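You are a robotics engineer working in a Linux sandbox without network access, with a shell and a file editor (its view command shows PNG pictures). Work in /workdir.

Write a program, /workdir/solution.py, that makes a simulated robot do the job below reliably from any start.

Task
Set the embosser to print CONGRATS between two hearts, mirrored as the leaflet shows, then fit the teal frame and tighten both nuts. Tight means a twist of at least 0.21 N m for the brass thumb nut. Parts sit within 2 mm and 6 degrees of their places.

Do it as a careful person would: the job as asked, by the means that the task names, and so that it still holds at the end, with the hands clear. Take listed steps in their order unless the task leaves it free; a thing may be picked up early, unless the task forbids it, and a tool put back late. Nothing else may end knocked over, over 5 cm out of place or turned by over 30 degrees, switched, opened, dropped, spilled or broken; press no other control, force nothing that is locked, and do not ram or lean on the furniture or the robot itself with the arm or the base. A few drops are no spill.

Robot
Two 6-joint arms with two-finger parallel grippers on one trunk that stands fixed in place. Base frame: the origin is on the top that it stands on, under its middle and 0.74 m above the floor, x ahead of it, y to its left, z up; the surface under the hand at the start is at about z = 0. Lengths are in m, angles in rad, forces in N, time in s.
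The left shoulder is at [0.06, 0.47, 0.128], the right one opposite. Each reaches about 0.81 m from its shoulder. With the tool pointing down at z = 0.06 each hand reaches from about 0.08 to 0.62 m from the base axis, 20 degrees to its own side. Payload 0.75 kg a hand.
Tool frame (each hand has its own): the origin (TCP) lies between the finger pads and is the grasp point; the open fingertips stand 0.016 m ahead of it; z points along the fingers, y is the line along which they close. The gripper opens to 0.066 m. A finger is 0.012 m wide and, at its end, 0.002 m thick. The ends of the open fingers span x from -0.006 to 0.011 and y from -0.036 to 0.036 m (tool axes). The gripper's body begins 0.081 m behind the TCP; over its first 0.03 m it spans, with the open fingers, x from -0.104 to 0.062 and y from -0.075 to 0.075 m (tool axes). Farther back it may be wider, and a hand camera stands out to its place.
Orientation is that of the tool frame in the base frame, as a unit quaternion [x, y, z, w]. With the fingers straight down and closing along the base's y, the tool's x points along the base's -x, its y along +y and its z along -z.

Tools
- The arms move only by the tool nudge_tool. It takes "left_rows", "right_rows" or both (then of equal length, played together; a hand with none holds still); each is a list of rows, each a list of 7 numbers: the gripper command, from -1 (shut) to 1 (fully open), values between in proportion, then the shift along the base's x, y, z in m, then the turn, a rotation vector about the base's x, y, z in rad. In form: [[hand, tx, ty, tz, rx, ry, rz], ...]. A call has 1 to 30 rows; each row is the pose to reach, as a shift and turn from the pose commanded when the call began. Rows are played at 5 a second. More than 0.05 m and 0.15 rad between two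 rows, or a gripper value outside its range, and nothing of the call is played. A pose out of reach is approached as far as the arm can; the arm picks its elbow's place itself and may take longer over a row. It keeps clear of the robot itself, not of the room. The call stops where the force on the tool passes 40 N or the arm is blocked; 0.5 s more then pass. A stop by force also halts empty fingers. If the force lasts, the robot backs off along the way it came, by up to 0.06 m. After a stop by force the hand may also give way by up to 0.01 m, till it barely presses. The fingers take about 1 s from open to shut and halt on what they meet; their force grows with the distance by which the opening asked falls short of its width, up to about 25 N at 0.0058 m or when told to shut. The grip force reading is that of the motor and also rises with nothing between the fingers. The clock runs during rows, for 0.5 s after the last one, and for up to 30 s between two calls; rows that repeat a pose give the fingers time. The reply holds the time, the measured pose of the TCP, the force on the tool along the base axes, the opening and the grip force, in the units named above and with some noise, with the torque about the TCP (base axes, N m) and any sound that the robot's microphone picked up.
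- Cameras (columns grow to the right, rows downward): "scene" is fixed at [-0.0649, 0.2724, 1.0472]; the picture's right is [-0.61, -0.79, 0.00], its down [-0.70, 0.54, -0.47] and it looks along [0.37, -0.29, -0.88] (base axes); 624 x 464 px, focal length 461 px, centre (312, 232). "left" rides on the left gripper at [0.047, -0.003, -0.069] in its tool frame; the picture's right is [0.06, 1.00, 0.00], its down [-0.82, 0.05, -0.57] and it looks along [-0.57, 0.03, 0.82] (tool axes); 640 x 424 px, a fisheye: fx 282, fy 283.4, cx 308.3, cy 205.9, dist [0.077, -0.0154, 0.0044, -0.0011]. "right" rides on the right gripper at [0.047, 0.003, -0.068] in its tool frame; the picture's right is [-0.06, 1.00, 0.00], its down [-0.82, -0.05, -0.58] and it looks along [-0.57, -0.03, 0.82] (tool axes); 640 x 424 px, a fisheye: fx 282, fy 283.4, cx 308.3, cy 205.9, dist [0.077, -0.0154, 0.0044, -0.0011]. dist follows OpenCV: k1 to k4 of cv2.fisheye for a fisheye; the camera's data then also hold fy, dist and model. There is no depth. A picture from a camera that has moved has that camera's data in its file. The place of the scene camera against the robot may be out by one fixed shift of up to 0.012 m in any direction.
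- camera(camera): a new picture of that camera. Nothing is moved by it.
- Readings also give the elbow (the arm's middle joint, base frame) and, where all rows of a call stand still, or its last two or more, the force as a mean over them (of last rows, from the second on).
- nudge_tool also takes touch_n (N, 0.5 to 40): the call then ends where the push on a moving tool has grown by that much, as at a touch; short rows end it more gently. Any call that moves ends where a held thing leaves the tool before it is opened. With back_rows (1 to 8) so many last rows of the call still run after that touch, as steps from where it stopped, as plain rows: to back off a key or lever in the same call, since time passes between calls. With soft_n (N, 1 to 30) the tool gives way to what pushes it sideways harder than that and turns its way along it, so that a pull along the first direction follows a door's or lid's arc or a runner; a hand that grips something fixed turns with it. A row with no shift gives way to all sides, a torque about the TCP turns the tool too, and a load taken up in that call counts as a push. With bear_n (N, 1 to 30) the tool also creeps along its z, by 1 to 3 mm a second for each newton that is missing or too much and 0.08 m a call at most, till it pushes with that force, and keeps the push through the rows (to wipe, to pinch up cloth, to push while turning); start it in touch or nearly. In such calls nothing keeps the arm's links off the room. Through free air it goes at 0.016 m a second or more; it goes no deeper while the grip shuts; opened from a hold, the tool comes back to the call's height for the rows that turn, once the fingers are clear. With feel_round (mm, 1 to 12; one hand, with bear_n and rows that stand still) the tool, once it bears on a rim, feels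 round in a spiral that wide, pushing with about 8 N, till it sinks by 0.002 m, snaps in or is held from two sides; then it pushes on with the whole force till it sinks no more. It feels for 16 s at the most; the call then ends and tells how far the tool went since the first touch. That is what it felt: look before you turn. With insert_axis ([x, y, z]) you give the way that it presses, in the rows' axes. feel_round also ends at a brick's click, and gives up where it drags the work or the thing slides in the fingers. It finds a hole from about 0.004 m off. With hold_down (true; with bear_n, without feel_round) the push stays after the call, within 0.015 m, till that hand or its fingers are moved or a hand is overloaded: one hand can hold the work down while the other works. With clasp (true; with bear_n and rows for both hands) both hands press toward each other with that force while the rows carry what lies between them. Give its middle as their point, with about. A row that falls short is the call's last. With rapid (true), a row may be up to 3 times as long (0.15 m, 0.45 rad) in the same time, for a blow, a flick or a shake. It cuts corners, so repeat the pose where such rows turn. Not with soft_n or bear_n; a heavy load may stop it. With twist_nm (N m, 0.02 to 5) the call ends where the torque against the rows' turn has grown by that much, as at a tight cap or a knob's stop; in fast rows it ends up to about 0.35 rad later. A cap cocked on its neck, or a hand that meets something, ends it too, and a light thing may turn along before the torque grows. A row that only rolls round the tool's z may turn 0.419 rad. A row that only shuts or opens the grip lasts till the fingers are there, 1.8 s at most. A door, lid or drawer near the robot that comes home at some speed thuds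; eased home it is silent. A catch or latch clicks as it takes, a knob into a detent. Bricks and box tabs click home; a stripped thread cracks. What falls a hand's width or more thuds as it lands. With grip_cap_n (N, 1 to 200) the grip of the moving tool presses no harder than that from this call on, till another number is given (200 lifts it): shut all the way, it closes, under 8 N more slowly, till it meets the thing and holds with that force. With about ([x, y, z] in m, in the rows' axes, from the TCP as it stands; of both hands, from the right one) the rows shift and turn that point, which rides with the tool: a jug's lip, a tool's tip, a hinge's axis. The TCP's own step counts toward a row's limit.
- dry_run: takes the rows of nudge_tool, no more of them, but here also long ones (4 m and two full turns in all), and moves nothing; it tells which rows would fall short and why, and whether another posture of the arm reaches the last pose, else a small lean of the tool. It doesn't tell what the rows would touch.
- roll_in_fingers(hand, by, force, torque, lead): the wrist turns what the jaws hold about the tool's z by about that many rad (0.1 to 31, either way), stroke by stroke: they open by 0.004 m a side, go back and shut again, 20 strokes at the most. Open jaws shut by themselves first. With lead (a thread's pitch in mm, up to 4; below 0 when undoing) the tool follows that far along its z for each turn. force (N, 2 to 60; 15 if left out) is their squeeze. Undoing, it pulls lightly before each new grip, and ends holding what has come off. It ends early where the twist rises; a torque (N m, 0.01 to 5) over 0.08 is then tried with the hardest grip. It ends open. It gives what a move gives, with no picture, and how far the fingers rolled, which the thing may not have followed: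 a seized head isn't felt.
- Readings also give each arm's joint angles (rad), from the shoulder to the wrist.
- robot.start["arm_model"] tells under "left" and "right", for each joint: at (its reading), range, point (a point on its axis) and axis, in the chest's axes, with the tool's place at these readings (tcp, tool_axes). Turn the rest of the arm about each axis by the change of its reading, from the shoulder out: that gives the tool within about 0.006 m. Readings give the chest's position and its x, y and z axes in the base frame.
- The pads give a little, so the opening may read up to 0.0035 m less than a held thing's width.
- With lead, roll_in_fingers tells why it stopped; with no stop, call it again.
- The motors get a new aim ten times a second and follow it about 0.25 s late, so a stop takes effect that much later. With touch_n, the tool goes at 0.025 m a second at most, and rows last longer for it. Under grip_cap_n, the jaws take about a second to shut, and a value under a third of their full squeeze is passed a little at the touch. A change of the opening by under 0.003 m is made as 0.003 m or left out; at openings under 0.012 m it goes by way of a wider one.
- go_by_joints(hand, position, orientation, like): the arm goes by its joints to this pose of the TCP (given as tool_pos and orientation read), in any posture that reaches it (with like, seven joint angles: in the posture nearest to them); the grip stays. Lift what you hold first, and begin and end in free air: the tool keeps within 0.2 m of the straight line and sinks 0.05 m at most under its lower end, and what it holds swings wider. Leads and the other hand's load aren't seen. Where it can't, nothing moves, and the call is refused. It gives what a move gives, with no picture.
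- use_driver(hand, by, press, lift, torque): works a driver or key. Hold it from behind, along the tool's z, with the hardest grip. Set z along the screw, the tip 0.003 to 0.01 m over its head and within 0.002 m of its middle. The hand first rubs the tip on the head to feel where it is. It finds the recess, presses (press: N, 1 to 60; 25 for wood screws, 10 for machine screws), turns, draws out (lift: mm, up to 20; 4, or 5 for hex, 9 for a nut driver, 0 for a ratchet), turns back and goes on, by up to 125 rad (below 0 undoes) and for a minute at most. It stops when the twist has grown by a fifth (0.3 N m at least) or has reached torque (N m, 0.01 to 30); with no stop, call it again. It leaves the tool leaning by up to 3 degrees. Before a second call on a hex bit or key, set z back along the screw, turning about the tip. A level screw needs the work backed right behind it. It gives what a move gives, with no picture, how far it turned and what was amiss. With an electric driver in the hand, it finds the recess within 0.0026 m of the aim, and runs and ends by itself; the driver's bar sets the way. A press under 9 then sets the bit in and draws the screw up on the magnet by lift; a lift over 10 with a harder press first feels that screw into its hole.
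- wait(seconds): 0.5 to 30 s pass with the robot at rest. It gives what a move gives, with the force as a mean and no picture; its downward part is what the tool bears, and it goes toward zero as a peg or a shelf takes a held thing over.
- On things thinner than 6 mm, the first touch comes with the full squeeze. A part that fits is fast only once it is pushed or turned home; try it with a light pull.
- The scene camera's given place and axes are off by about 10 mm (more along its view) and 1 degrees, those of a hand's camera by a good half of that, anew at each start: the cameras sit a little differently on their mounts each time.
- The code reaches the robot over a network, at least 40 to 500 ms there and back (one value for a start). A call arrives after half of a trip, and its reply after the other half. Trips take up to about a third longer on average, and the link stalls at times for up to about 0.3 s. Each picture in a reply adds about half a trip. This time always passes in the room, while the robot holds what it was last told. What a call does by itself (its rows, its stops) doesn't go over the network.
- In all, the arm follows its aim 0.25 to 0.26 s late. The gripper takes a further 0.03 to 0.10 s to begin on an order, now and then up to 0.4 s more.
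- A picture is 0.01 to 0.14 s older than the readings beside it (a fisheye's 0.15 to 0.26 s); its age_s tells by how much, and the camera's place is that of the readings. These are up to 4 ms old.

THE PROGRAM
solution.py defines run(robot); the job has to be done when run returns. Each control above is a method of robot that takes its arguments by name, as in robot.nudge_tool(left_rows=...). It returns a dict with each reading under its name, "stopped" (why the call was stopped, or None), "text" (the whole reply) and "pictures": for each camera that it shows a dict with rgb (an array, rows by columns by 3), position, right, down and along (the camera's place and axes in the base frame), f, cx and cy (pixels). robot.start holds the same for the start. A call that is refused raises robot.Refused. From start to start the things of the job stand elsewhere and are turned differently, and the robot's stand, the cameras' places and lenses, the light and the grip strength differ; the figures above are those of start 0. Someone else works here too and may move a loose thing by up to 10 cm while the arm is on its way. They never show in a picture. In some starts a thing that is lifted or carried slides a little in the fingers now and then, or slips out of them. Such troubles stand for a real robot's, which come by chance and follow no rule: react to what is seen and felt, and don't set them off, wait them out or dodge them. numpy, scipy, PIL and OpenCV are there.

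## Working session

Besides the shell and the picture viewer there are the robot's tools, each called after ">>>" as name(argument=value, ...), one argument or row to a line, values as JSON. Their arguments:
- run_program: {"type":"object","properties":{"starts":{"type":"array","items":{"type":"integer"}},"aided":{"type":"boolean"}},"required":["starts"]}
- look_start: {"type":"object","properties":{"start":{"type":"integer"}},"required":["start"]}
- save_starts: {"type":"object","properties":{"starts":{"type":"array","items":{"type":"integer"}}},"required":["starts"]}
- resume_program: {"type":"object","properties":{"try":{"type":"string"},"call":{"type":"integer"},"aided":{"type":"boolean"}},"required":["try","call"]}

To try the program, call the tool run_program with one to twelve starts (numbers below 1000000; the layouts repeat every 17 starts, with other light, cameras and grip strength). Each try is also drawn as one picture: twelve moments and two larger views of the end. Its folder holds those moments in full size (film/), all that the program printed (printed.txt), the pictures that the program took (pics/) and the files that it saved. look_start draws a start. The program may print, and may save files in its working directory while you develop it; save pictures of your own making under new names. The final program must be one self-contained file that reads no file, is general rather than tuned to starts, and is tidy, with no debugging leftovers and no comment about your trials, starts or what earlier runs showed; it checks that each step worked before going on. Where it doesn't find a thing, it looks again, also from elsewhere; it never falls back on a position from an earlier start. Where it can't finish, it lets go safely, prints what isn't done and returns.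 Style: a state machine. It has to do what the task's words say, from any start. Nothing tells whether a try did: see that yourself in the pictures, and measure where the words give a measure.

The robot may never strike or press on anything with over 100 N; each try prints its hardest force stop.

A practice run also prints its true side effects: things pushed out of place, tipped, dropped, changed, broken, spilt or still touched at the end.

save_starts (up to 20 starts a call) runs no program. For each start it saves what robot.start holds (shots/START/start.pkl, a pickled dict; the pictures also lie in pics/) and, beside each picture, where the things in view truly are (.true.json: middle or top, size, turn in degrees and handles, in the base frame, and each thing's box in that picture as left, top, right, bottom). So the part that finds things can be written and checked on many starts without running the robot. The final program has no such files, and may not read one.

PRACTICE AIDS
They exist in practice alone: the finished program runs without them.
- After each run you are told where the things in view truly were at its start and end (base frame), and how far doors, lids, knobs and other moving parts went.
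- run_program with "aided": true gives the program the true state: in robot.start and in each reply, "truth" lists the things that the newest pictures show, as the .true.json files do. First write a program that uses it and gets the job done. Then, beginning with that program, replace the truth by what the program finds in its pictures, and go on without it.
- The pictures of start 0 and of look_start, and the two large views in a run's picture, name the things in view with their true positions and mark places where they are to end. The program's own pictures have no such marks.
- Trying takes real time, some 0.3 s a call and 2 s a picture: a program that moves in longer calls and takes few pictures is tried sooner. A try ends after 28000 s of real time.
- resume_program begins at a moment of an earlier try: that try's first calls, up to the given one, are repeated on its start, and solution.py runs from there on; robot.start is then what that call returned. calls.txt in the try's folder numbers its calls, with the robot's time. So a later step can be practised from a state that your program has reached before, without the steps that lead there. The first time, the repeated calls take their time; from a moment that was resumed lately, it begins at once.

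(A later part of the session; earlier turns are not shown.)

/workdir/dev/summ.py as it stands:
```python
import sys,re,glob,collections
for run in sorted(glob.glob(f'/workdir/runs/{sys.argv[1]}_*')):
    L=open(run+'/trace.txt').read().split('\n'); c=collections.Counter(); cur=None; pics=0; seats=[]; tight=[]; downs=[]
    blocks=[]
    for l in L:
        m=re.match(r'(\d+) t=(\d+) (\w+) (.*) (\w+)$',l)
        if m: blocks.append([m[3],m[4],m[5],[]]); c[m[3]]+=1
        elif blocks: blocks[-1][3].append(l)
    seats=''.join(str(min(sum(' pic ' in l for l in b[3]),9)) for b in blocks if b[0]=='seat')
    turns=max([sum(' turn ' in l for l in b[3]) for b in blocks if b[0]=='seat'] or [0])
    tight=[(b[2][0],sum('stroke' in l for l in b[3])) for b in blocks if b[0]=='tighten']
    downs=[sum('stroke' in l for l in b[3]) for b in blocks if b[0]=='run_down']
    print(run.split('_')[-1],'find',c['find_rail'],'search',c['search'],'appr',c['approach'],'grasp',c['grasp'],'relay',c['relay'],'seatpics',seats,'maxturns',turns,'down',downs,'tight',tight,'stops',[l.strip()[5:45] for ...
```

>>> run_program(
  starts=[87,92,95,97,100,94,85,89,98,96,88,101],
)

```text
start 87: the program ran to its end; ended at 1498 s after 663 calls; force stops 0; side effects: none; picture: runs/036_start87/film.png
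truly, at the start (base frame, m): embosser rail middle [0.401, -0.161, 0.021], turned -99.0 degrees; heart tile middle [0.242, 0.044, 0.013], turned 11.0 degrees; letter c tile middle [0.239, -0.204, 0.013], turned 9.0 degrees; letter o tile middle [0.504, -0.404, 0.013], turned -119.0 degrees; letter n tile middle [0.56, 0.083, 0.013], turned -43.0 degrees; letter g tile middle [0.217, -0.058, 0.013], turned 122.0 degrees; letter r tile middle [0.414, -0.444, 0.013], turned -101.0 degrees; letter a tile middle [0.306, -0.225, 0.013], turned -9.0 degrees; letter t tile middle [0.38, -0.38, 0.013], turned -116.0 degrees; letter s tile middle [0.463, 0.087, 0.013], turned 12.0 degrees; heart tile middle [0.331, -0.462, 0.013], turned 114.0 degrees; clamp frame middle [0.493, -0.195, 0.005], turned -90.0 degrees; brass thumb nut middle [0.505, 0.053, 0.009], turned -86.0 degrees; brass thumb nut middle [0.516, -0.475, 0.009], turned 28.0 degrees; idle roller middle [0.479, 0.604, 0.061], turned -90.0 degrees; hand wheel middle [0.503, 0.425, 0.014], turned 90.0 degrees
truly, at the end (base frame, m): embosser rail middle [0.387, -0.161, 0.021], turned -95.0 degrees; heart tile middle [0.394, -0.067, 0.027], turned -95.0 degrees; letter c tile middle [0.381, -0.234, 0.027], turned -95.0 degrees; letter o tile middle [0.382, -0.213, 0.027], turned -95.0 degrees; letter n tile middle [0.384, -0.192, 0.027], turned 86.0 degrees; letter g tile middle [0.386, -0.171, 0.027], turned -95.0 degrees; letter r tile middle [0.387, -0.151, 0.027], turned -95.0 degrees; letter a tile middle [0.389, -0.129, 0.027], turned -95.0 degrees; letter t tile middle [0.391, -0.109, 0.027], turned -95.0 degrees; letter s tile middle [0.392, -0.088, 0.027], turned 85.0 degrees; heart tile middle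 [0.379, -0.255, 0.027], turned -94.0 degrees; clamp frame middle [0.387, -0.16, 0.025], turned -95.0 degrees; brass thumb nut middle [0.398, -0.019, 0.039], turned -157.0 degrees; brass thumb nut middle [0.375, -0.304, 0.039], turned -160.0 degrees; letter e tile middle [0.288, -0.315, 0.013], turned -86.0 degrees; letter p tile middle [0.443, -0.4, 0.013], turned -97.0 degrees
truly, parts that move: pink fudge box inner wall turns from 90 (shut) to 0 (open) degrees: -0 at the start, -0 to -0 on the way, -0 at the end
the right nut holds a twist of 0.26 N m
the left nut holds a twist of 0.28 N m
the job is done
errors [array([ 0.4, -0. , -0.4,  2.1, -2.5, -0.6]), array([-1.4, -0.4,  0.3,  0.3,  1.6, -1.7])] clock 1498.0

start 92: the program ran to its end; ended at 1382 s after 589 calls; force stops 0; side effects: none; picture: runs/036_start92/film.png
truly, at the start (base frame, m): embosser rail middle [0.355, -0.18, 0.021], turned -84.0 degrees; heart tile middle [0.251, -0.18, 0.013], turned -143.0 degrees; letter c tile middle [0.211, -0.428, 0.013], turned -33.0 degrees; letter o tile middle [0.139, -0.213, 0.013], turned -131.0 degrees; letter n tile middle [0.182, 0.054, 0.013], turned 150.0 degrees; letter g tile middle [0.241, -0.006, 0.013], turned -6.0 degrees; letter r tile middle [0.306, -0.438, 0.013], turned 150.0 degrees; letter a tile middle [0.353, -0.456, 0.013], turned -148.0 degrees; letter t tile middle [0.497, -0.486, 0.013], turned -20.0 degrees; letter s tile middle [0.415, 0.1, 0.013], turned -122.0 degrees; heart tile middle [0.145, -0.132, 0.013], turned 14.0 degrees; clamp frame middle [0.443, -0.195, 0.005], turned -90.0 degrees; brass thumb nut middle [0.44, 0.003, 0.009], turned 176.0 degrees; brass thumb nut middle [0.408,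 -0.485, 0.009], turned 143.0 degrees; hand wheel middle [0.453, 0.425, 0.014], turned 90.0 degrees; idle roller middle [0.429, 0.604, 0.061], turned -90.0 degrees
truly, at the end (base frame, m): embosser rail middle [0.344, -0.183, 0.021], turned -80.0 degrees; heart tile middle [0.36, -0.276, 0.027], turned -80.0 degrees; letter c tile middle [0.356, -0.255, 0.027], turned -80.0 degrees; letter o tile middle [0.353, -0.235, 0.027], turned 100.0 degrees; letter n tile middle [0.349, -0.214, 0.027], turned 100.0 degrees; letter g tile middle [0.345, -0.194, 0.027], turned -80.0 degrees; letter r tile middle [0.342, -0.173, 0.027], turned -80.0 degrees; letter a tile middle [0.338, -0.152, 0.027], turned -80.0 degrees; letter t tile middle [0.335, -0.131, 0.027], turned -80.0 degrees; letter s tile middle [0.332, -0.111, 0.027], turned 100.0 degrees; heart tile middle [0.328, -0.09, 0.027], turned -80.0 degrees; clamp frame middle [0.344, -0.183, 0.025], turned -80.0 degrees; brass thumb nut middle [0.32, -0.042, 0.039], turned 123.0 degrees; brass thumb nut middle [0.368, -0.324, 0.039], turned -48.0 degrees; bearing plate middle [0.243, 0.425, 0.005], turned -90.0 degrees; letter p tile middle [0.393, -0.4, 0.013], turned -97.0 degrees
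truly, parts that move: pink fudge box inner wall turns from 90 (shut) to 0 (open) degrees: -0 at the start, -0 to -0 on the way, -0 at the end
the right nut holds a twist of 0.28 N m
the left nut holds a twist of 0.28 N m
the job is done
errors [array([-0.4,  0.1, -0.3,  0.2,  0.5,  0.9]), array([-0. , -0.1, -0.4,  0.5, -0.3, -3.6])] clock 1382.1

start 95: the program ran to its end; ended at 1504 s after 636 calls; force stops 0; side effects: none; picture: runs/036_start95/film.png
truly, at the start (base frame, m): embosser rail middle [0.358, -0.174, 0.021], turned -87.0 degrees; heart tile middle [0.273, 0.137, 0.013], turned 170.0 degrees; letter c tile middle [0.457, -0.507, 0.013], turned -123.0 degrees; letter o tile middle [0.229, -0.245, 0.013], turned 102.0 degrees; letter n tile middle [0.318, 0.025, 0.013], turned -21.0 degrees; letter g tile middle [0.336, 0.115, 0.013], turned -31.0 degrees; letter r tile middle [0.16, -0.139, 0.013], turned 152.0 degrees; letter a tile middle [0.226, -0.149, 0.013], turned 46.0 degrees; letter t tile middle [0.162, -0.331, 0.013], turned 124.0 degrees; letter s tile middle [0.26, -0.095, 0.013], turned 48.0 degrees; heart tile middle [0.251, -0.504, 0.013], turned -5.0 degrees; clamp frame middle [0.449, -0.186, 0.005], turned -90.0 degrees; brass thumb nut middle [0.403, 0.051, 0.009], turned -123.0 degrees; brass thumb nut middle [0.356, -0.466, 0.009], turned 92.0 degrees; idle roller middle [0.429, 0.604, 0.061], turned -90.0 degrees; hand wheel middle [0.453, 0.425, 0.014], turned 90.0 degrees
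truly, at the end (base frame, m): embosser rail middle [0.342, -0.171, 0.021], turned -83.0 degrees; heart tile middle [0.331, -0.077, 0.027], turned -83.0 degrees; letter c tile middle [0.35, -0.243, 0.027], turned -83.0 degrees; letter o tile middle [0.348, -0.223, 0.027], turned 97.0 degrees; letter n tile middle [0.345, -0.202, 0.027], turned -83.0 degrees; letter g tile middle [0.343, -0.181, 0.027], turned -83.0 degrees; letter r tile middle [0.34, -0.16, 0.027], turned -83.0 degrees; letter a tile middle [0.338, -0.14, 0.027], turned -83.0 degrees; letter t tile middle [0.335, -0.119, 0.027], turned -83.0 degrees; letter s tile middle [0.333, -0.098, 0.027], turned -83.0 degrees; heart tile middle [0.353, -0.265, 0.027], turned -83.0 degrees; clamp frame middle [0.342, -0.17, 0.025], turned -83.0 degrees; brass thumb nut middle [0.325, -0.029, 0.039], turned 129.0 degrees; brass thumb nut middle [0.358, -0.313, 0.039], turned -81.0 degrees; bearing plate middle [0.243, 0.425, 0.005], turned -90.0 degrees; letter p tile middle [0.393, -0.4, 0.013], turned -97.0 degrees
truly, parts that move: pink fudge box inner wall turns from 90 (shut) to 0 (open) degrees: -0 at the start, -0 to -0 on the way, -0 at the end; pink fudge box wall top turns from 90 (shut) to 0 (open) degrees: -0 at the start, -0 to -0 on the way, -0 at the end; pink fudge box left front ear turns from 90 (shut) to 0 (open) degrees: -0 at the start, -0 to -0 on the way, -0 at the end
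the right nut holds a twist of 0.28 N m
the left nut holds a twist of 0.28 N m
the job is done
errors [array([-1. , -0.3, -0.1,  3.7, -1.4, -0.3]), array([ 1.1, -0. ,  0.2, -4.3, -1.2,  1.5])] clock 1503.8

start 97: the program ran to its end; ended at 1455 s after 573 calls; force stops 0; side effects: none; picture: runs/036_start97/film.png
truly, at the start (base frame, m): embosser rail middle [0.364, -0.134, 0.021], turned -88.0 degrees; heart tile middle [0.26, -0.012, 0.013], turned 3.0 degrees; letter c tile middle [0.175, -0.258, 0.013], turned 53.0 degrees; letter o tile middle [0.555, -0.422, 0.013], turned 34.0 degrees; letter n tile middle [0.374, 0.08, 0.013], turned 173.0 degrees; letter g tile middle [0.189, -0.122, 0.013], turned 48.0 degrees; letter r tile middle [0.266, -0.43, 0.013], turned 4.0 degrees; letter a tile middle [0.269, -0.334, 0.013], turned -88.0 degrees; letter t tile middle [0.501, -0.475, 0.013], turned -98.0 degrees; letter s tile middle [0.271, 0.053, 0.013], turned -75.0 degrees; heart tile middle [0.134, -0.084, 0.013], turned 167.0 degrees; clamp frame middle [0.443, -0.145, 0.005], turned -90.0 degrees; brass thumb nut middle [0.441, 0.108, 0.009], turned 105.0 degrees; brass thumb nut middle [0.336, -0.405, 0.009], turned -100.0 degrees; brass bush middle [0.367, 0.234, 0.027], turned -90.0 degrees; spacer sleeve middle [0.429, 0.234, 0.066], turned -90.0 degrees
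truly, at the end (base frame, m): embosser rail middle [0.353, -0.132, 0.021], turned -87.0 degrees; heart tile middle [0.358, -0.227, 0.027], turned -87.0 degrees; letter c tile middle [0.357, -0.206, 0.027], turned -87.0 degrees; letter o tile middle [0.356, -0.185, 0.027], turned 93.0 degrees; letter n tile middle [0.355, -0.164, 0.027], turned 93.0 degrees; letter g tile middle [0.354, -0.143, 0.027], turned -87.0 degrees; letter r tile middle [0.352, -0.122, 0.027], turned -87.0 degrees; letter a tile middle [0.352, -0.101, 0.027], turned -87.0 degrees; letter t tile middle [0.35, -0.08, 0.027], turned -87.0 degrees; letter s tile middle [0.349, -0.059, 0.027], turned -87.0 degrees; heart tile middle [0.348, -0.038, 0.027], turned -87.0 degrees; clamp frame middle [0.353, -0.132, 0.025], turned -87.0 degrees; brass thumb nut middle [0.346, 0.01, 0.039], turned 47.0 degrees; brass thumb nut middle [0.361, -0.275, 0.039], turned 11.0 degrees; steel thumb nut middle [0.283, 0.335, 0.009], turned 90.0 degrees; letter p tile middle [0.393, -0.35, 0.013], turned -97.0 degrees
truly, parts that move: pink fudge box inner wall turns from 90 (shut) to 0 (open) degrees: -0 at the start, -0 to -0 on the way, -0 at the end; pink fudge box wall top turns from 90 (shut) to 0 (open) degrees: -0 at the start, -0 to -0 on the way, -0 at the end; pink fudge box left front ear turns from 90 (shut) to 0 (open) degrees: -0 at the start, -0 to -0 on the way, -0 at the end
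the right nut holds a twist of 0.28 N m
the left nut holds a twist of 0.28 N m
the job is done
errors [array([ 0.9,  0.7, -1.3,  0.7,  1.6, -2.9]), array([ 1.8, -0.3,  0.1, -2.4, -0.7,  1.8])] clock 1455.1

start 100: the program ran to its end; ended at 1664 s after 654 calls; force stops 0; side effects: none; picture: runs/036_start100/film.png
truly, at the start (base frame, m): embosser rail middle [0.301, -0.255, 0.021], turned -85.0 degrees; heart tile middle [0.257, 0.139, 0.013], turned -81.0 degrees; letter c tile middle [0.256, 0.019, 0.013], turned 59.0 degrees; letter o tile middle [0.191, -0.317, 0.013], turned 135.0 degrees; letter n tile middle [0.106, -0.187, 0.013], turned -40.0 degrees; letter g tile middle [0.082, -0.312, 0.013], turned 160.0 degrees; letter r tile middle [0.189, -0.221, 0.013], turned 7.0 degrees; letter a tile middle [0.316, -0.526, 0.013], turned 85.0 degrees; letter t tile middle [0.253, -0.526, 0.013], turned -31.0 degrees; letter s tile middle [0.159, -0.159, 0.013], turned 10.0 degrees; heart tile middle [0.208, -0.074, 0.013], turned 141.0 degrees; clamp frame middle [0.399, -0.279, 0.005], turned -90.0 degrees; brass thumb nut middle [0.346, 0.04, 0.009], turned 71.0 degrees; brass thumb nut middle [0.469, -0.502, 0.009], turned -147.0 degrees; idle roller middle [0.379, 0.554, 0.061], turned -90.0 degrees; paper crimper leaflet middle [0.539, 0.375, 0.133], turned -90.0 degrees
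truly, at the end (base frame, m): embosser rail middle [0.296, -0.256, 0.021], turned -83.0 degrees; heart tile middle [0.286, -0.163, 0.027], turned -83.0 degrees; letter c tile middle [0.305, -0.33, 0.027], turned -83.0 degrees; letter o tile middle [0.303, -0.308, 0.027], turned -83.0 degrees; letter n tile middle [0.3, -0.288, 0.027], turned -84.0 degrees; letter g tile middle [0.298, -0.267, 0.027], turned -83.0 degrees; letter r tile middle [0.295, -0.246, 0.027], turned -83.0 degrees; letter a tile middle [0.293, -0.225, 0.027], turned -84.0 degrees; letter t tile middle [0.29, -0.204, 0.027], turned -83.0 degrees; letter s tile middle [0.288, -0.183, 0.027], turned -83.0 degrees; heart tile middle [0.307, -0.35, 0.027], turned -83.0 degrees; clamp frame middle [0.296, -0.256, 0.025], turned -83.0 degrees; brass thumb nut middle [0.28, -0.114, 0.039], turned -168.0 degrees; brass thumb nut middle [0.313, -0.398, 0.039], turned -84.0 degrees; idle roller middle [0.379, 0.554, 0.061], turned -90.0 degrees; brass bush middle [0.317, 0.554, 0.027], turned -90.0 degrees
the right nut holds a twist of 0.28 N m
the left nut holds a twist of 0.28 N m
the job is done
errors [array([ 1.9,  0. , -0. , -3.8, -0.8,  1.8]), array([-2. , -0.8,  0.5,  4.3,  1.8,  5.1])] clock 1664.3

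start 94: the program ran to its end; ended at 1287 s after 589 calls; force stops 0; side effects: none; picture: runs/036_start94/film.png
truly, at the start (base frame, m): embosser rail middle [0.319, -0.17, 0.021], turned -88.0 degrees; heart tile middle [0.163, -0.049, 0.013], turned 27.0 degrees; letter c tile middle [0.187, -0.185, 0.013], turned 54.0 degrees; letter o tile middle [0.043, -0.204, 0.013], turned 0.0 degrees; letter n tile middle [0.232, -0.133, 0.013], turned 80.0 degrees; letter g tile middle [0.21, -0.08, 0.013], turned 63.0 degrees; letter r tile middle [0.144, -0.366, 0.013], turned -46.0 degrees; letter a tile middle [0.194, 0.059, 0.013], turned 13.0 degrees; letter t tile middle [0.18, -0.246, 0.013], turned -158.0 degrees; letter s tile middle [0.236, 0.035, 0.013], turned -157.0 degrees; heart tile middle [0.21, -0.473, 0.013], turned 116.0 degrees; clamp frame middle [0.4, -0.19, 0.005], turned -91.0 degrees; brass thumb nut middle [0.307, 0.069, 0.009], turned 85.0 degrees; brass thumb nut middle [0.414, -0.405, 0.009], turned 115.0 degrees; paper crimper leaflet middle [0.539, 0.425, 0.133], turned -90.0 degrees; idle roller middle [0.379, 0.604, 0.061], turned -90.0 degrees
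truly, at the end (base frame, m): embosser rail middle [0.316, -0.17, 0.021], turned -87.0 degrees; heart tile middle [0.32, -0.264, 0.027], turned -87.0 degrees; letter c tile middle [0.319, -0.243, 0.027], turned -87.0 degrees; letter o tile middle [0.318, -0.222, 0.027], turned -87.0 degrees; letter n tile middle [0.318, -0.201, 0.027], turned -87.0 degrees; letter g tile middle [0.317, -0.18, 0.027], turned -87.0 degrees; letter r tile middle [0.316, -0.159, 0.027], turned -87.0 degrees; letter a tile middle [0.315, -0.138, 0.027], turned -87.0 degrees; letter t tile middle [0.314, -0.117, 0.027], turned -87.0 degrees; letter s tile middle [0.313, -0.097, 0.027], turned 93.0 degrees; heart tile middle [0.312, -0.075, 0.027], turned -87.0 degrees; clamp frame middle [0.316, -0.169, 0.025], turned -88.0 degrees; brass thumb nut middle [0.31, -0.027, 0.039], turned -130.0 degrees; brass thumb nut middle [0.323, -0.312, 0.039], turned -70.0 degrees; idle roller middle [0.379, 0.604, 0.061], turned -90.0 degrees; letter p tile middle [0.343, -0.4, 0.013], turned -97.0 degrees
the right nut holds a twist of 0.28 N m
the left nut holds a twist of 0.28 N m
the job is done
errors [array([ 0.8,  0.2, -0.4, -2.1, -0.2, -2.2]), array([-0.4, -0.2, -0.3,  0.7,  0. ,  3.5])] clock 1286.7

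start 85: the program ran to its end; ended at 1647 s after 649 calls; force stops 0; side effects: none; picture: runs/036_start85/film.png
truly, at the start (base frame, m): embosser rail middle [0.312, -0.127, 0.021], turned -89.0 degrees; heart tile middle [0.224, -0.059, 0.013], turned 88.0 degrees; letter c tile middle [0.252, 0.169, 0.013], turned -141.0 degrees; letter o tile middle [0.213, -0.189, 0.013], turned -85.0 degrees; letter n tile middle [0.226, 0.067, 0.013], turned 113.0 degrees; letter g tile middle [0.25, 0.225, 0.013], turned -159.0 degrees; letter r tile middle [0.17, -0.336, 0.013], turned -38.0 degrees; letter a tile middle [0.094, -0.205, 0.013], turned -20.0 degrees; letter t tile middle [0.166, -0.389, 0.013], turned -26.0 degrees; letter s tile middle [0.145, -0.136, 0.013], turned -135.0 degrees; heart tile middle [0.103, 0.011, 0.013], turned -133.0 degrees; clamp frame middle [0.4, -0.142, 0.005], turned -88.0 degrees; brass thumb nut middle [0.292, 0.106, 0.009], turned -1.0 degrees; brass thumb nut middle [0.277, -0.343, 0.009], turned -9.0 degrees; paper crimper leaflet middle [0.539, 0.475, 0.133], turned -90.0 degrees; hand wheel middle [0.403, 0.475, 0.014], turned 90.0 degrees
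truly, at the end (base frame, m): embosser rail middle [0.309, -0.128, 0.021], turned -93.0 degrees; heart tile middle [0.303, -0.222, 0.027], turned -93.0 degrees; letter c tile middle [0.305, -0.201, 0.027], turned -93.0 degrees; letter o tile middle [0.306, -0.18, 0.027], turned -93.0 degrees; letter n tile middle [0.307, -0.16, 0.027], turned 87.0 degrees; letter g tile middle [0.308, -0.139, 0.027], turned -93.0 degrees; letter r tile middle [0.309, -0.118, 0.027], turned -93.0 degrees; letter a tile middle [0.31, -0.097, 0.027], turned -93.0 degrees; letter t tile middle [0.312, -0.076, 0.027], turned -93.0 degrees; letter s tile middle [0.313, -0.055, 0.027], turned 87.0 degrees; heart tile middle [0.314, -0.034, 0.027], turned -93.0 degrees; clamp frame middle [0.308, -0.127, 0.025], turned -93.0 degrees; brass thumb nut middle [0.317, 0.015, 0.039], turned -68.0 degrees; brass thumb nut middle [0.301, -0.271, 0.039], turned 161.0 degrees; hand wheel middle [0.403, 0.475, 0.014], turned 90.0 degrees; drive roller middle [0.379, 0.296, 0.068], turned -90.0 degrees
truly, parts that move: pink fudge box inner wall turns from 90 (shut) to 0 (open) degrees: -0 at the start, -0 to -0 on the way, -0 at the end
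the right nut holds a twist of 0.28 N m
the left nut holds a twist of 0.28 N m
the job is done
errors [array([ 1.1,  0.1, -0.3, -2.1,  1.3, -2.8]), array([-0.6, -0.1, -0. ,  0.7,  3. ,  1.1])] clock 1646.5

start 89: the program ran to its end; ended at 1491 s after 703 calls; force stops 0; side effects: none; picture: runs/036_start89/film.png
truly, at the start (base frame, m): embosser rail middle [0.306, -0.111, 0.021], turned -90.0 degrees; heart tile middle [0.17, -0.013, 0.013], turned -70.0 degrees; letter c tile middle [0.346, -0.506, 0.013], turned -105.0 degrees; letter o tile middle [0.116, -0.335, 0.013], turned 176.0 degrees; letter n tile middle [0.225, -0.216, 0.013], turned -37.0 degrees; letter g tile middle [0.425, 0.165, 0.013], turned 170.0 degrees; letter r tile middle [0.13, -0.266, 0.013], turned -7.0 degrees; letter a tile middle [0.215, -0.166, 0.013], turned 62.0 degrees; letter t tile middle [0.231, -0.328, 0.013], turned 167.0 degrees; letter s tile middle [0.169, -0.069, 0.013], turned -146.0 degrees; heart tile middle [0.306, 0.117, 0.013], turned -130.0 degrees; clamp frame middle [0.393, -0.145, 0.005], turned -90.0 degrees; brass thumb nut middle [0.376, 0.089, 0.009], turned 16.0 degrees; brass thumb nut middle [0.285, -0.368, 0.009], turned 85.0 degrees; paper crimper leaflet middle [0.539, 0.475, 0.133], turned -90.0 degrees; hand wheel middle [0.403, 0.475, 0.014], turned 90.0 degrees
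truly, at the end (base frame, m): embosser rail middle [0.31, -0.111, 0.021], turned -93.0 degrees; heart tile middle [0.304, -0.206, 0.027], turned -93.0 degrees; letter c tile middle [0.305, -0.184, 0.027], turned -93.0 degrees; letter o tile middle [0.307, -0.163, 0.027], turned 87.0 degrees; letter n tile middle [0.308, -0.143, 0.027], turned -94.0 degrees; letter g tile middle [0.309, -0.122, 0.027], turned -93.0 degrees; letter r tile middle [0.31, -0.101, 0.027], turned -93.0 degrees; letter a tile middle [0.311, -0.08, 0.027], turned -93.0 degrees; letter t tile middle [0.312, -0.059, 0.027], turned -93.0 degrees; letter s tile middle [0.314, -0.038, 0.027], turned 87.0 degrees; heart tile middle [0.315, -0.017, 0.027], turned -93.0 degrees; clamp frame middle [0.309, -0.111, 0.025], turned -93.0 degrees; brass thumb nut middle [0.318, 0.031, 0.039], turned -54.0 degrees; brass thumb nut middle [0.301, -0.254, 0.039], turned -104.0 degrees; hand wheel middle [0.403, 0.475, 0.014], turned 90.0 degrees; drive roller middle [0.379, 0.296, 0.068], turned -90.0 degrees
truly, parts that move: pink fudge box inner wall turns from 90 (shut) to 0 (open) degrees: -0 at the start, -0 to -0 on the way, -0 at the end
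the right nut holds a twist of 0.28 N m
the left nut holds a twist of 0.28 N m
the job is done
errors [array([ 0.4, -0. , -0.2, -0.9,  0.1, -1.6]), array([-1.7, -0.5,  0.3,  3.5,  1.1, -1.1])] clock 1491.0

start 98: the program ran to its end; ended at 1427 s after 618 calls; force stops 0; side effects: none; picture: runs/036_start98/film.png
truly, at the start (base frame, m): embosser rail middle [0.322, -0.154, 0.021], turned -92.0 degrees; heart tile middle [0.323, 0.053, 0.013], turned -108.0 degrees; letter c tile middle [0.025, -0.094, 0.013], turned 75.0 degrees; letter o tile middle [0.361, -0.503, 0.013], turned 84.0 degrees; letter n tile middle [0.244, 0.07, 0.013], turned -114.0 degrees; letter g tile middle [0.202, -0.225, 0.013], turned 70.0 degrees; letter r tile middle [0.2, -0.447, 0.013], turned -161.0 degrees; letter a tile middle [0.385, -0.439, 0.013], turned -107.0 degrees; letter t tile middle [0.25, -0.216, 0.013], turned 76.0 degrees; letter s tile middle [0.233, -0.073, 0.013], turned 91.0 degrees; heart tile middle [0.161, -0.158, 0.013], turned 40.0 degrees; clamp frame middle [0.393, -0.145, 0.005], turned -90.0 degrees; brass thumb nut middle [0.464, 0.12, 0.009], turned 7.0 degrees; brass thumb nut middle [0.411, -0.361, 0.009], turned 76.0 degrees; letter p tile middle [0.343, -0.35, 0.013], turned -97.0 degrees; spacer sleeve middle [0.379, 0.234, 0.066], turned -90.0 degrees
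truly, at the end (base frame, m): embosser rail middle [0.316, -0.154, 0.021], turned -93.0 degrees; heart tile middle [0.321, -0.059, 0.027], turned -93.0 degrees; letter c tile middle [0.313, -0.227, 0.027], turned -93.0 degrees; letter o tile middle [0.314, -0.206, 0.027], turned 87.0 degrees; letter n tile middle [0.314, -0.185, 0.027], turned 87.0 degrees; letter g tile middle [0.315, -0.164, 0.027], turned -93.0 degrees; letter r tile middle [0.317, -0.143, 0.027], turned -93.0 degrees; letter a tile middle [0.318, -0.122, 0.027], turned -93.0 degrees; letter t tile middle [0.319, -0.101, 0.027], turned -93.0 degrees; letter s tile middle [0.32, -0.08, 0.027], turned 87.0 degrees; heart tile middle [0.312, -0.248, 0.027], turned -93.0 degrees; clamp frame middle [0.316, -0.153, 0.025], turned 87.0 degrees; brass thumb nut middle [0.323, -0.011, 0.039], turned 155.0 degrees; brass thumb nut middle [0.309, -0.296, 0.039], turned -112.0 degrees; hand wheel middle [0.403, 0.475, 0.014], turned 90.0 degrees; drive roller middle [0.379, 0.296, 0.068], turned -90.0 degrees
truly, parts that move: pink fudge box inner wall turns from 90 (shut) to 0 (open) degrees: -0 at the start, -0 to -0 on the way, -0 at the end
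the right nut holds a twist of 0.24 N m
the left nut holds a twist of 0.26 N m
the job is done
errors [array([ 3. ,  0.5, -0.2, -6.6, -1. ,  0.2]), array([ 0.8,  1.1, -1.7, -3.1,  2.7,  2. ])] clock 1427.3

start 96: the program ran to its end; ended at 1353 s after 602 calls; force stops 0; side effects: none; picture: runs/036_start96/film.png
truly, at the start (base frame, m): embosser rail middle [0.365, -0.082, 0.021], turned 94.0 degrees; heart tile middle [0.134, -0.093, 0.013], turned -25.0 degrees; letter c tile middle [0.219, -0.224, 0.013], turned -35.0 degrees; letter o tile middle [0.296, -0.106, 0.013], turned 154.0 degrees; letter n tile middle [0.327, 0.129, 0.013], turned 178.0 degrees; letter g tile middle [0.276, -0.209, 0.013], turned -57.0 degrees; letter r tile middle [0.221, -0.344, 0.013], turned -157.0 degrees; letter a tile middle [0.268, -0.409, 0.013], turned -19.0 degrees; letter t tile middle [0.388, -0.355, 0.013], turned 136.0 degrees; letter s tile middle [0.256, -0.019, 0.013], turned -146.0 degrees; heart tile middle [0.196, -0.109, 0.013], turned 37.0 degrees; clamp frame middle [0.477, -0.122, 0.005], turned -96.0 degrees; brass thumb nut middle [0.585, 0.172, 0.009], turned -168.0 degrees; brass thumb nut middle [0.503, -0.414, 0.009], turned 92.0 degrees; letter e tile middle [0.288, -0.265, 0.013], turned -86.0 degrees; letter p tile middle [0.443, -0.35, 0.013], turned -97.0 degrees
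truly, at the end (base frame, m): embosser rail middle [0.366, -0.083, 0.021], turned 91.0 degrees; heart tile middle [0.364, 0.012, 0.027], turned -89.0 degrees; letter c tile middle [0.368, -0.156, 0.027], turned -88.0 degrees; letter o tile middle [0.367, -0.135, 0.027], turned 91.0 degrees; letter n tile middle [0.367, -0.114, 0.027], turned 91.0 degrees; letter g tile middle [0.367, -0.093, 0.027], turned -88.0 degrees; letter r tile middle [0.366, -0.072, 0.027], turned -89.0 degrees; letter a tile middle [0.365, -0.051, 0.027], turned -89.0 degrees; letter t tile middle [0.365, -0.03, 0.027], turned -89.0 degrees; letter s tile middle [0.364, -0.01, 0.027], turned 92.0 degrees; heart tile middle [0.368, -0.177, 0.027], turned -89.0 degrees; clamp frame middle [0.365, -0.083, 0.025], turned -89.0 degrees; brass thumb nut middle [0.363, 0.06, 0.039], turned 100.0 degrees; brass thumb nut middle [0.37, -0.226, 0.039], turned -89.0 degrees; bearing plate middle [0.293, 0.475, 0.005], turned -90.0 degrees; steel thumb nut middle [0.333, 0.335, 0.009], turned 90.0 degrees
truly, parts that move: pink fudge box inner wall turns from 90 (shut) to 0 (open) degrees: -0 at the start, -0 to -0 on the way, -0 at the end; pink fudge box wall top turns from 90 (shut) to 0 (open) degrees: -0 at the start, -0 to -0 on the way, -0 at the end
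the right nut holds a twist of 0.28 N m
the left nut holds a twist of 0.28 N m
the job is done
errors [array([ 2.1, -0.2,  0.1, -4.3, -2.1,  0.6]), array([ 0.6,  0.3, -0.6, -2.4,  0.4,  2.4])] clock 1353.3

start 88: the program ran to its end; ended at 1493 s after 654 calls; force stops 0; side effects: none; picture: runs/036_start88/film.png
truly, at the start (base frame, m): embosser rail middle [0.401, -0.125, 0.021], turned -90.0 degrees; heart tile middle [0.32, -0.114, 0.013], turned 168.0 degrees; letter c tile middle [0.381, -0.322, 0.013], turned -175.0 degrees; letter o tile middle [0.306, -0.169, 0.013], turned 26.0 degrees; letter n tile middle [0.377, 0.1, 0.013], turned 95.0 degrees; letter g tile middle [0.345, 0.147, 0.013], turned -51.0 degrees; letter r tile middle [0.298, -0.39, 0.013], turned -135.0 degrees; letter a tile middle [0.196, -0.346, 0.013], turned 24.0 degrees; letter t tile middle [0.555, -0.428, 0.013], turned -40.0 degrees; letter s tile middle [0.195, 0.007, 0.013], turned -178.0 degrees; heart tile middle [0.213, -0.269, 0.013], turned -89.0 degrees; clamp frame middle [0.5, -0.161, 0.005], turned -93.0 degrees; brass thumb nut middle [0.5, 0.039, 0.009], turned 137.0 degrees; brass thumb nut middle [0.613, -0.379, 0.009], turned 78.0 degrees; letter e tile middle [0.288, -0.265, 0.013], turned -86.0 degrees; brass bush middle [0.417, 0.234, 0.027], turned -90.0 degrees
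truly, at the end (base frame, m): embosser rail middle [0.39, -0.122, 0.021], turned -89.0 degrees; heart tile middle [0.392, -0.216, 0.027], turned -89.0 degrees; letter c tile middle [0.392, -0.196, 0.027], turned -89.0 degrees; letter o tile middle [0.391, -0.175, 0.027], turned -89.0 degrees; letter n tile middle [0.391, -0.154, 0.027], turned -89.0 degrees; letter g tile middle [0.39, -0.133, 0.027], turned -89.0 degrees; letter r tile middle [0.39, -0.112, 0.027], turned -89.0 degrees; letter a tile middle [0.39, -0.091, 0.027], turned -89.0 degrees; letter t tile middle [0.389, -0.07, 0.027], turned -89.0 degrees; letter s tile middle [0.389, -0.049, 0.027], turned -89.0 degrees; heart tile middle [0.389, -0.028, 0.027], turned -89.0 degrees; clamp frame middle [0.391, -0.121, 0.025], turned -89.0 degrees; brass thumb nut middle [0.388, 0.021, 0.039], turned 41.0 degrees; brass thumb nut middle [0.393, -0.265, 0.039], turned -169.0 degrees; bearing plate middle [0.293, 0.475, 0.005], turned -90.0 degrees; steel thumb nut middle [0.333, 0.335, 0.009], turned 90.0 degrees
truly, parts that move: pink fudge box inner wall turns from 90 (shut) to 0 (open) degrees: -0 at the start, -0 to -0 on the way, -0 at the end; pink fudge box wall top turns from 90 (shut) to 0 (open) degrees: -0 at the start, -0 to -0 on the way, -0 at the end
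the right nut holds a twist of 0.28 N m
the left nut holds a twist of 0.28 N m
the job is done
errors [array([ 1.7,  0. , -0. , -3.8, -1.5, -2.9]), array([ 0.3,  0.3, -0.7, -1.3,  0.6, -1.9])] clock 1492.7

start 101: the program ran to its end; ended at 1708 s after 680 calls; force stops 0; side effects: em p was pushed out of place; picture: runs/036_start101/film.png
truly, at the start (base frame, m): embosser rail middle [0.403, -0.158, 0.021], turned -89.0 degrees; heart tile middle [0.232, -0.08, 0.013], turned -135.0 degrees; letter c tile middle [0.33, -0.128, 0.013], turned 48.0 degrees; letter o tile middle [0.368, -0.447, 0.013], turned -110.0 degrees; letter n tile middle [0.533, 0.111, 0.013], turned -153.0 degrees; letter g tile middle [0.453, 0.151, 0.013], turned -66.0 degrees; letter r tile middle [0.57, -0.435, 0.013], turned -160.0 degrees; letter a tile middle [0.296, -0.312, 0.013], turned 111.0 degrees; letter t tile middle [0.229, -0.432, 0.013], turned 170.0 degrees; letter s tile middle [0.336, 0.118, 0.013], turned -165.0 degrees; heart tile middle [0.296, -0.184, 0.013], turned 30.0 degrees; clamp frame middle [0.49, -0.159, 0.005], turned -83.0 degrees; brass thumb nut middle [0.427, 0.036, 0.009], turned 89.0 degrees; brass thumb nut middle [0.463, -0.422, 0.009], turned -171.0 degrees; hand wheel middle [0.503, 0.475, 0.014], turned 90.0 degrees; bearing plate middle [0.293, 0.475, 0.005], turned -90.0 degrees
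truly, at the end (base frame, m): embosser rail middle [0.382, -0.161, 0.021], turned -88.0 degrees; heart tile middle [0.379, -0.067, 0.027], turned -88.0 degrees; letter c tile middle [0.384, -0.234, 0.027], turned -88.0 degrees; letter o tile middle [0.384, -0.213, 0.027], turned -88.0 degrees; letter n tile middle [0.383, -0.192, 0.027], turned 92.0 degrees; letter g tile middle [0.382, -0.172, 0.027], turned -88.0 degrees; letter r tile middle [0.381, -0.151, 0.027], turned -89.0 degrees; letter a tile middle [0.381, -0.13, 0.027], turned -87.0 degrees; letter t tile middle [0.38, -0.109, 0.027], turned -88.0 degrees; letter s tile middle [0.379, -0.088, 0.027], turned 92.0 degrees; heart tile middle [0.385, -0.255, 0.027], turned -88.0 degrees; clamp frame middle [0.382, -0.16, 0.025], turned -88.0 degrees; brass thumb nut middle [0.377, -0.018, 0.039], turned 53.0 degrees; brass thumb nut middle [0.387, -0.304, 0.039], turned -11.0 degrees; bearing plate middle [0.293, 0.475, 0.005], turned -90.0 degrees; steel thumb nut middle [0.333, 0.615, 0.009], turned 90.0 degrees
truly, parts that move: pink fudge box inner wall turns from 90 (shut) to 0 (open) degrees: -0 at the start, -0 to -0 on the way, -0 at the end; pink fudge box wall top turns from 90 (shut) to 0 (open) degrees: -0 at the start, -0 to -0 on the way, -0 at the end
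CARRY: stopped in row 17 (right hand): the held thing left the tool; the commanded pose is now the measured one
the right nut holds a twist of 0.28 N m
the left nut holds a twist of 0.28 N m
the job is done
errors [array([ 0.1, -0. ,  0.2, -4. ,  1.6, -2.1]), array([ 1.3,  0.3, -1.3,  0.1, -2.9,  1.5])] clock 1708.2
```

```bash
cd /workdir; ls runs/036_start101; grep -n "STOP\|stopped" runs/036_start101/trace.txt | head; cat runs/036_start101/printed.txt | tail -30; python3 dev/summ.py 036
```

```text
calls.txt
ck
film
film.png
log.pkl
pics
printed.txt
solution.py
trace.txt
282:   STOP stopped in row 17 (right hand): the held thing left the tool; the commanded pose is now the measured
CARRY: stopped in row 17 (right hand): the held thing left the tool; the commanded pose is now the measured one
the right nut holds a twist of 0.28 N m
the left nut holds a twist of 0.28 N m
the job is done
errors [array([ 0.1, -0. ,  0.2, -4. ,  1.6, -2.1]), array([ 1.3,  0.3, -1.3,  0.1, -2.9,  1.5])] clock 1708.2
start100 find 1 search 0 appr 15 grasp 15 relay 2 seatpics 1111111111222 maxturns 11 down [32, 16] tight [('r', 8), ('r', 8)] stops []
start101 find 1 search 19 appr 24 grasp 18 relay 4 seatpics 1111111111223 maxturns 7 down [14, 15] tight [('r', 8), ('r', 8)] stops ['stopped in row 17 (right hand): the held']
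start85 find 1 search 2 appr 20 grasp 18 relay 5 seatpics 1111112223222 maxturns 15 down [14, 14] tight [('r', 8), ('l', 8)] stops []
start87 find 1 search 0 appr 15 grasp 15 relay 2 seatpics 1111131132225 maxturns 15 down [14, 16] tight [('r', 10), ('r', 8)] stops []
start88 find 1 search 1 appr 16 grasp 15 relay 2 seatpics 3212111221523 maxturns 16 down [14, 15] tight [('r', 8), ('l', 8)] stops []
start89 find 1 search 0 appr 16 grasp 16 relay 3 seatpics 1111111585322 maxturns 48 down [14, 14] tight [('r', 8), ('l', 8)] stops []
start92 find 1 search 0 appr 15 grasp 15 relay 2 seatpics 1111111212323 maxturns 9 down [14, 15] tight [('r', 8), ('r', 8)] stops []
start94 find 1 search 0 appr 15 grasp 15 relay 2 seatpics 1113111131223 maxturns 12 down [13, 15] tight [('r', 8), ('r', 8)] stops []
start95 find 1 search 1 appr 16 grasp 15 relay 2 seatpics 1111211422232 maxturns 24 down [14, 15] tight [('r', 8), ('l', 8)] stops []
start96 find 1 search 0 appr 14 grasp 14 relay 1 seatpics 2121112311322 maxturns 13 down [14, 15] tight [('r', 8), ('l', 8)] stops []
start97 find 3 search 0 appr 19 grasp 14 relay 1 seatpics 1121111111222 maxturns 10 down [14, 14] tight [('r', 8), ('l', 8)] stops []
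start98 find 2 search 0 appr 16 grasp 14 relay 1 seatpics 1111211111222 maxturns 14 down [14, 14] tight [('r', 14), ('l', 10)] stops []
```

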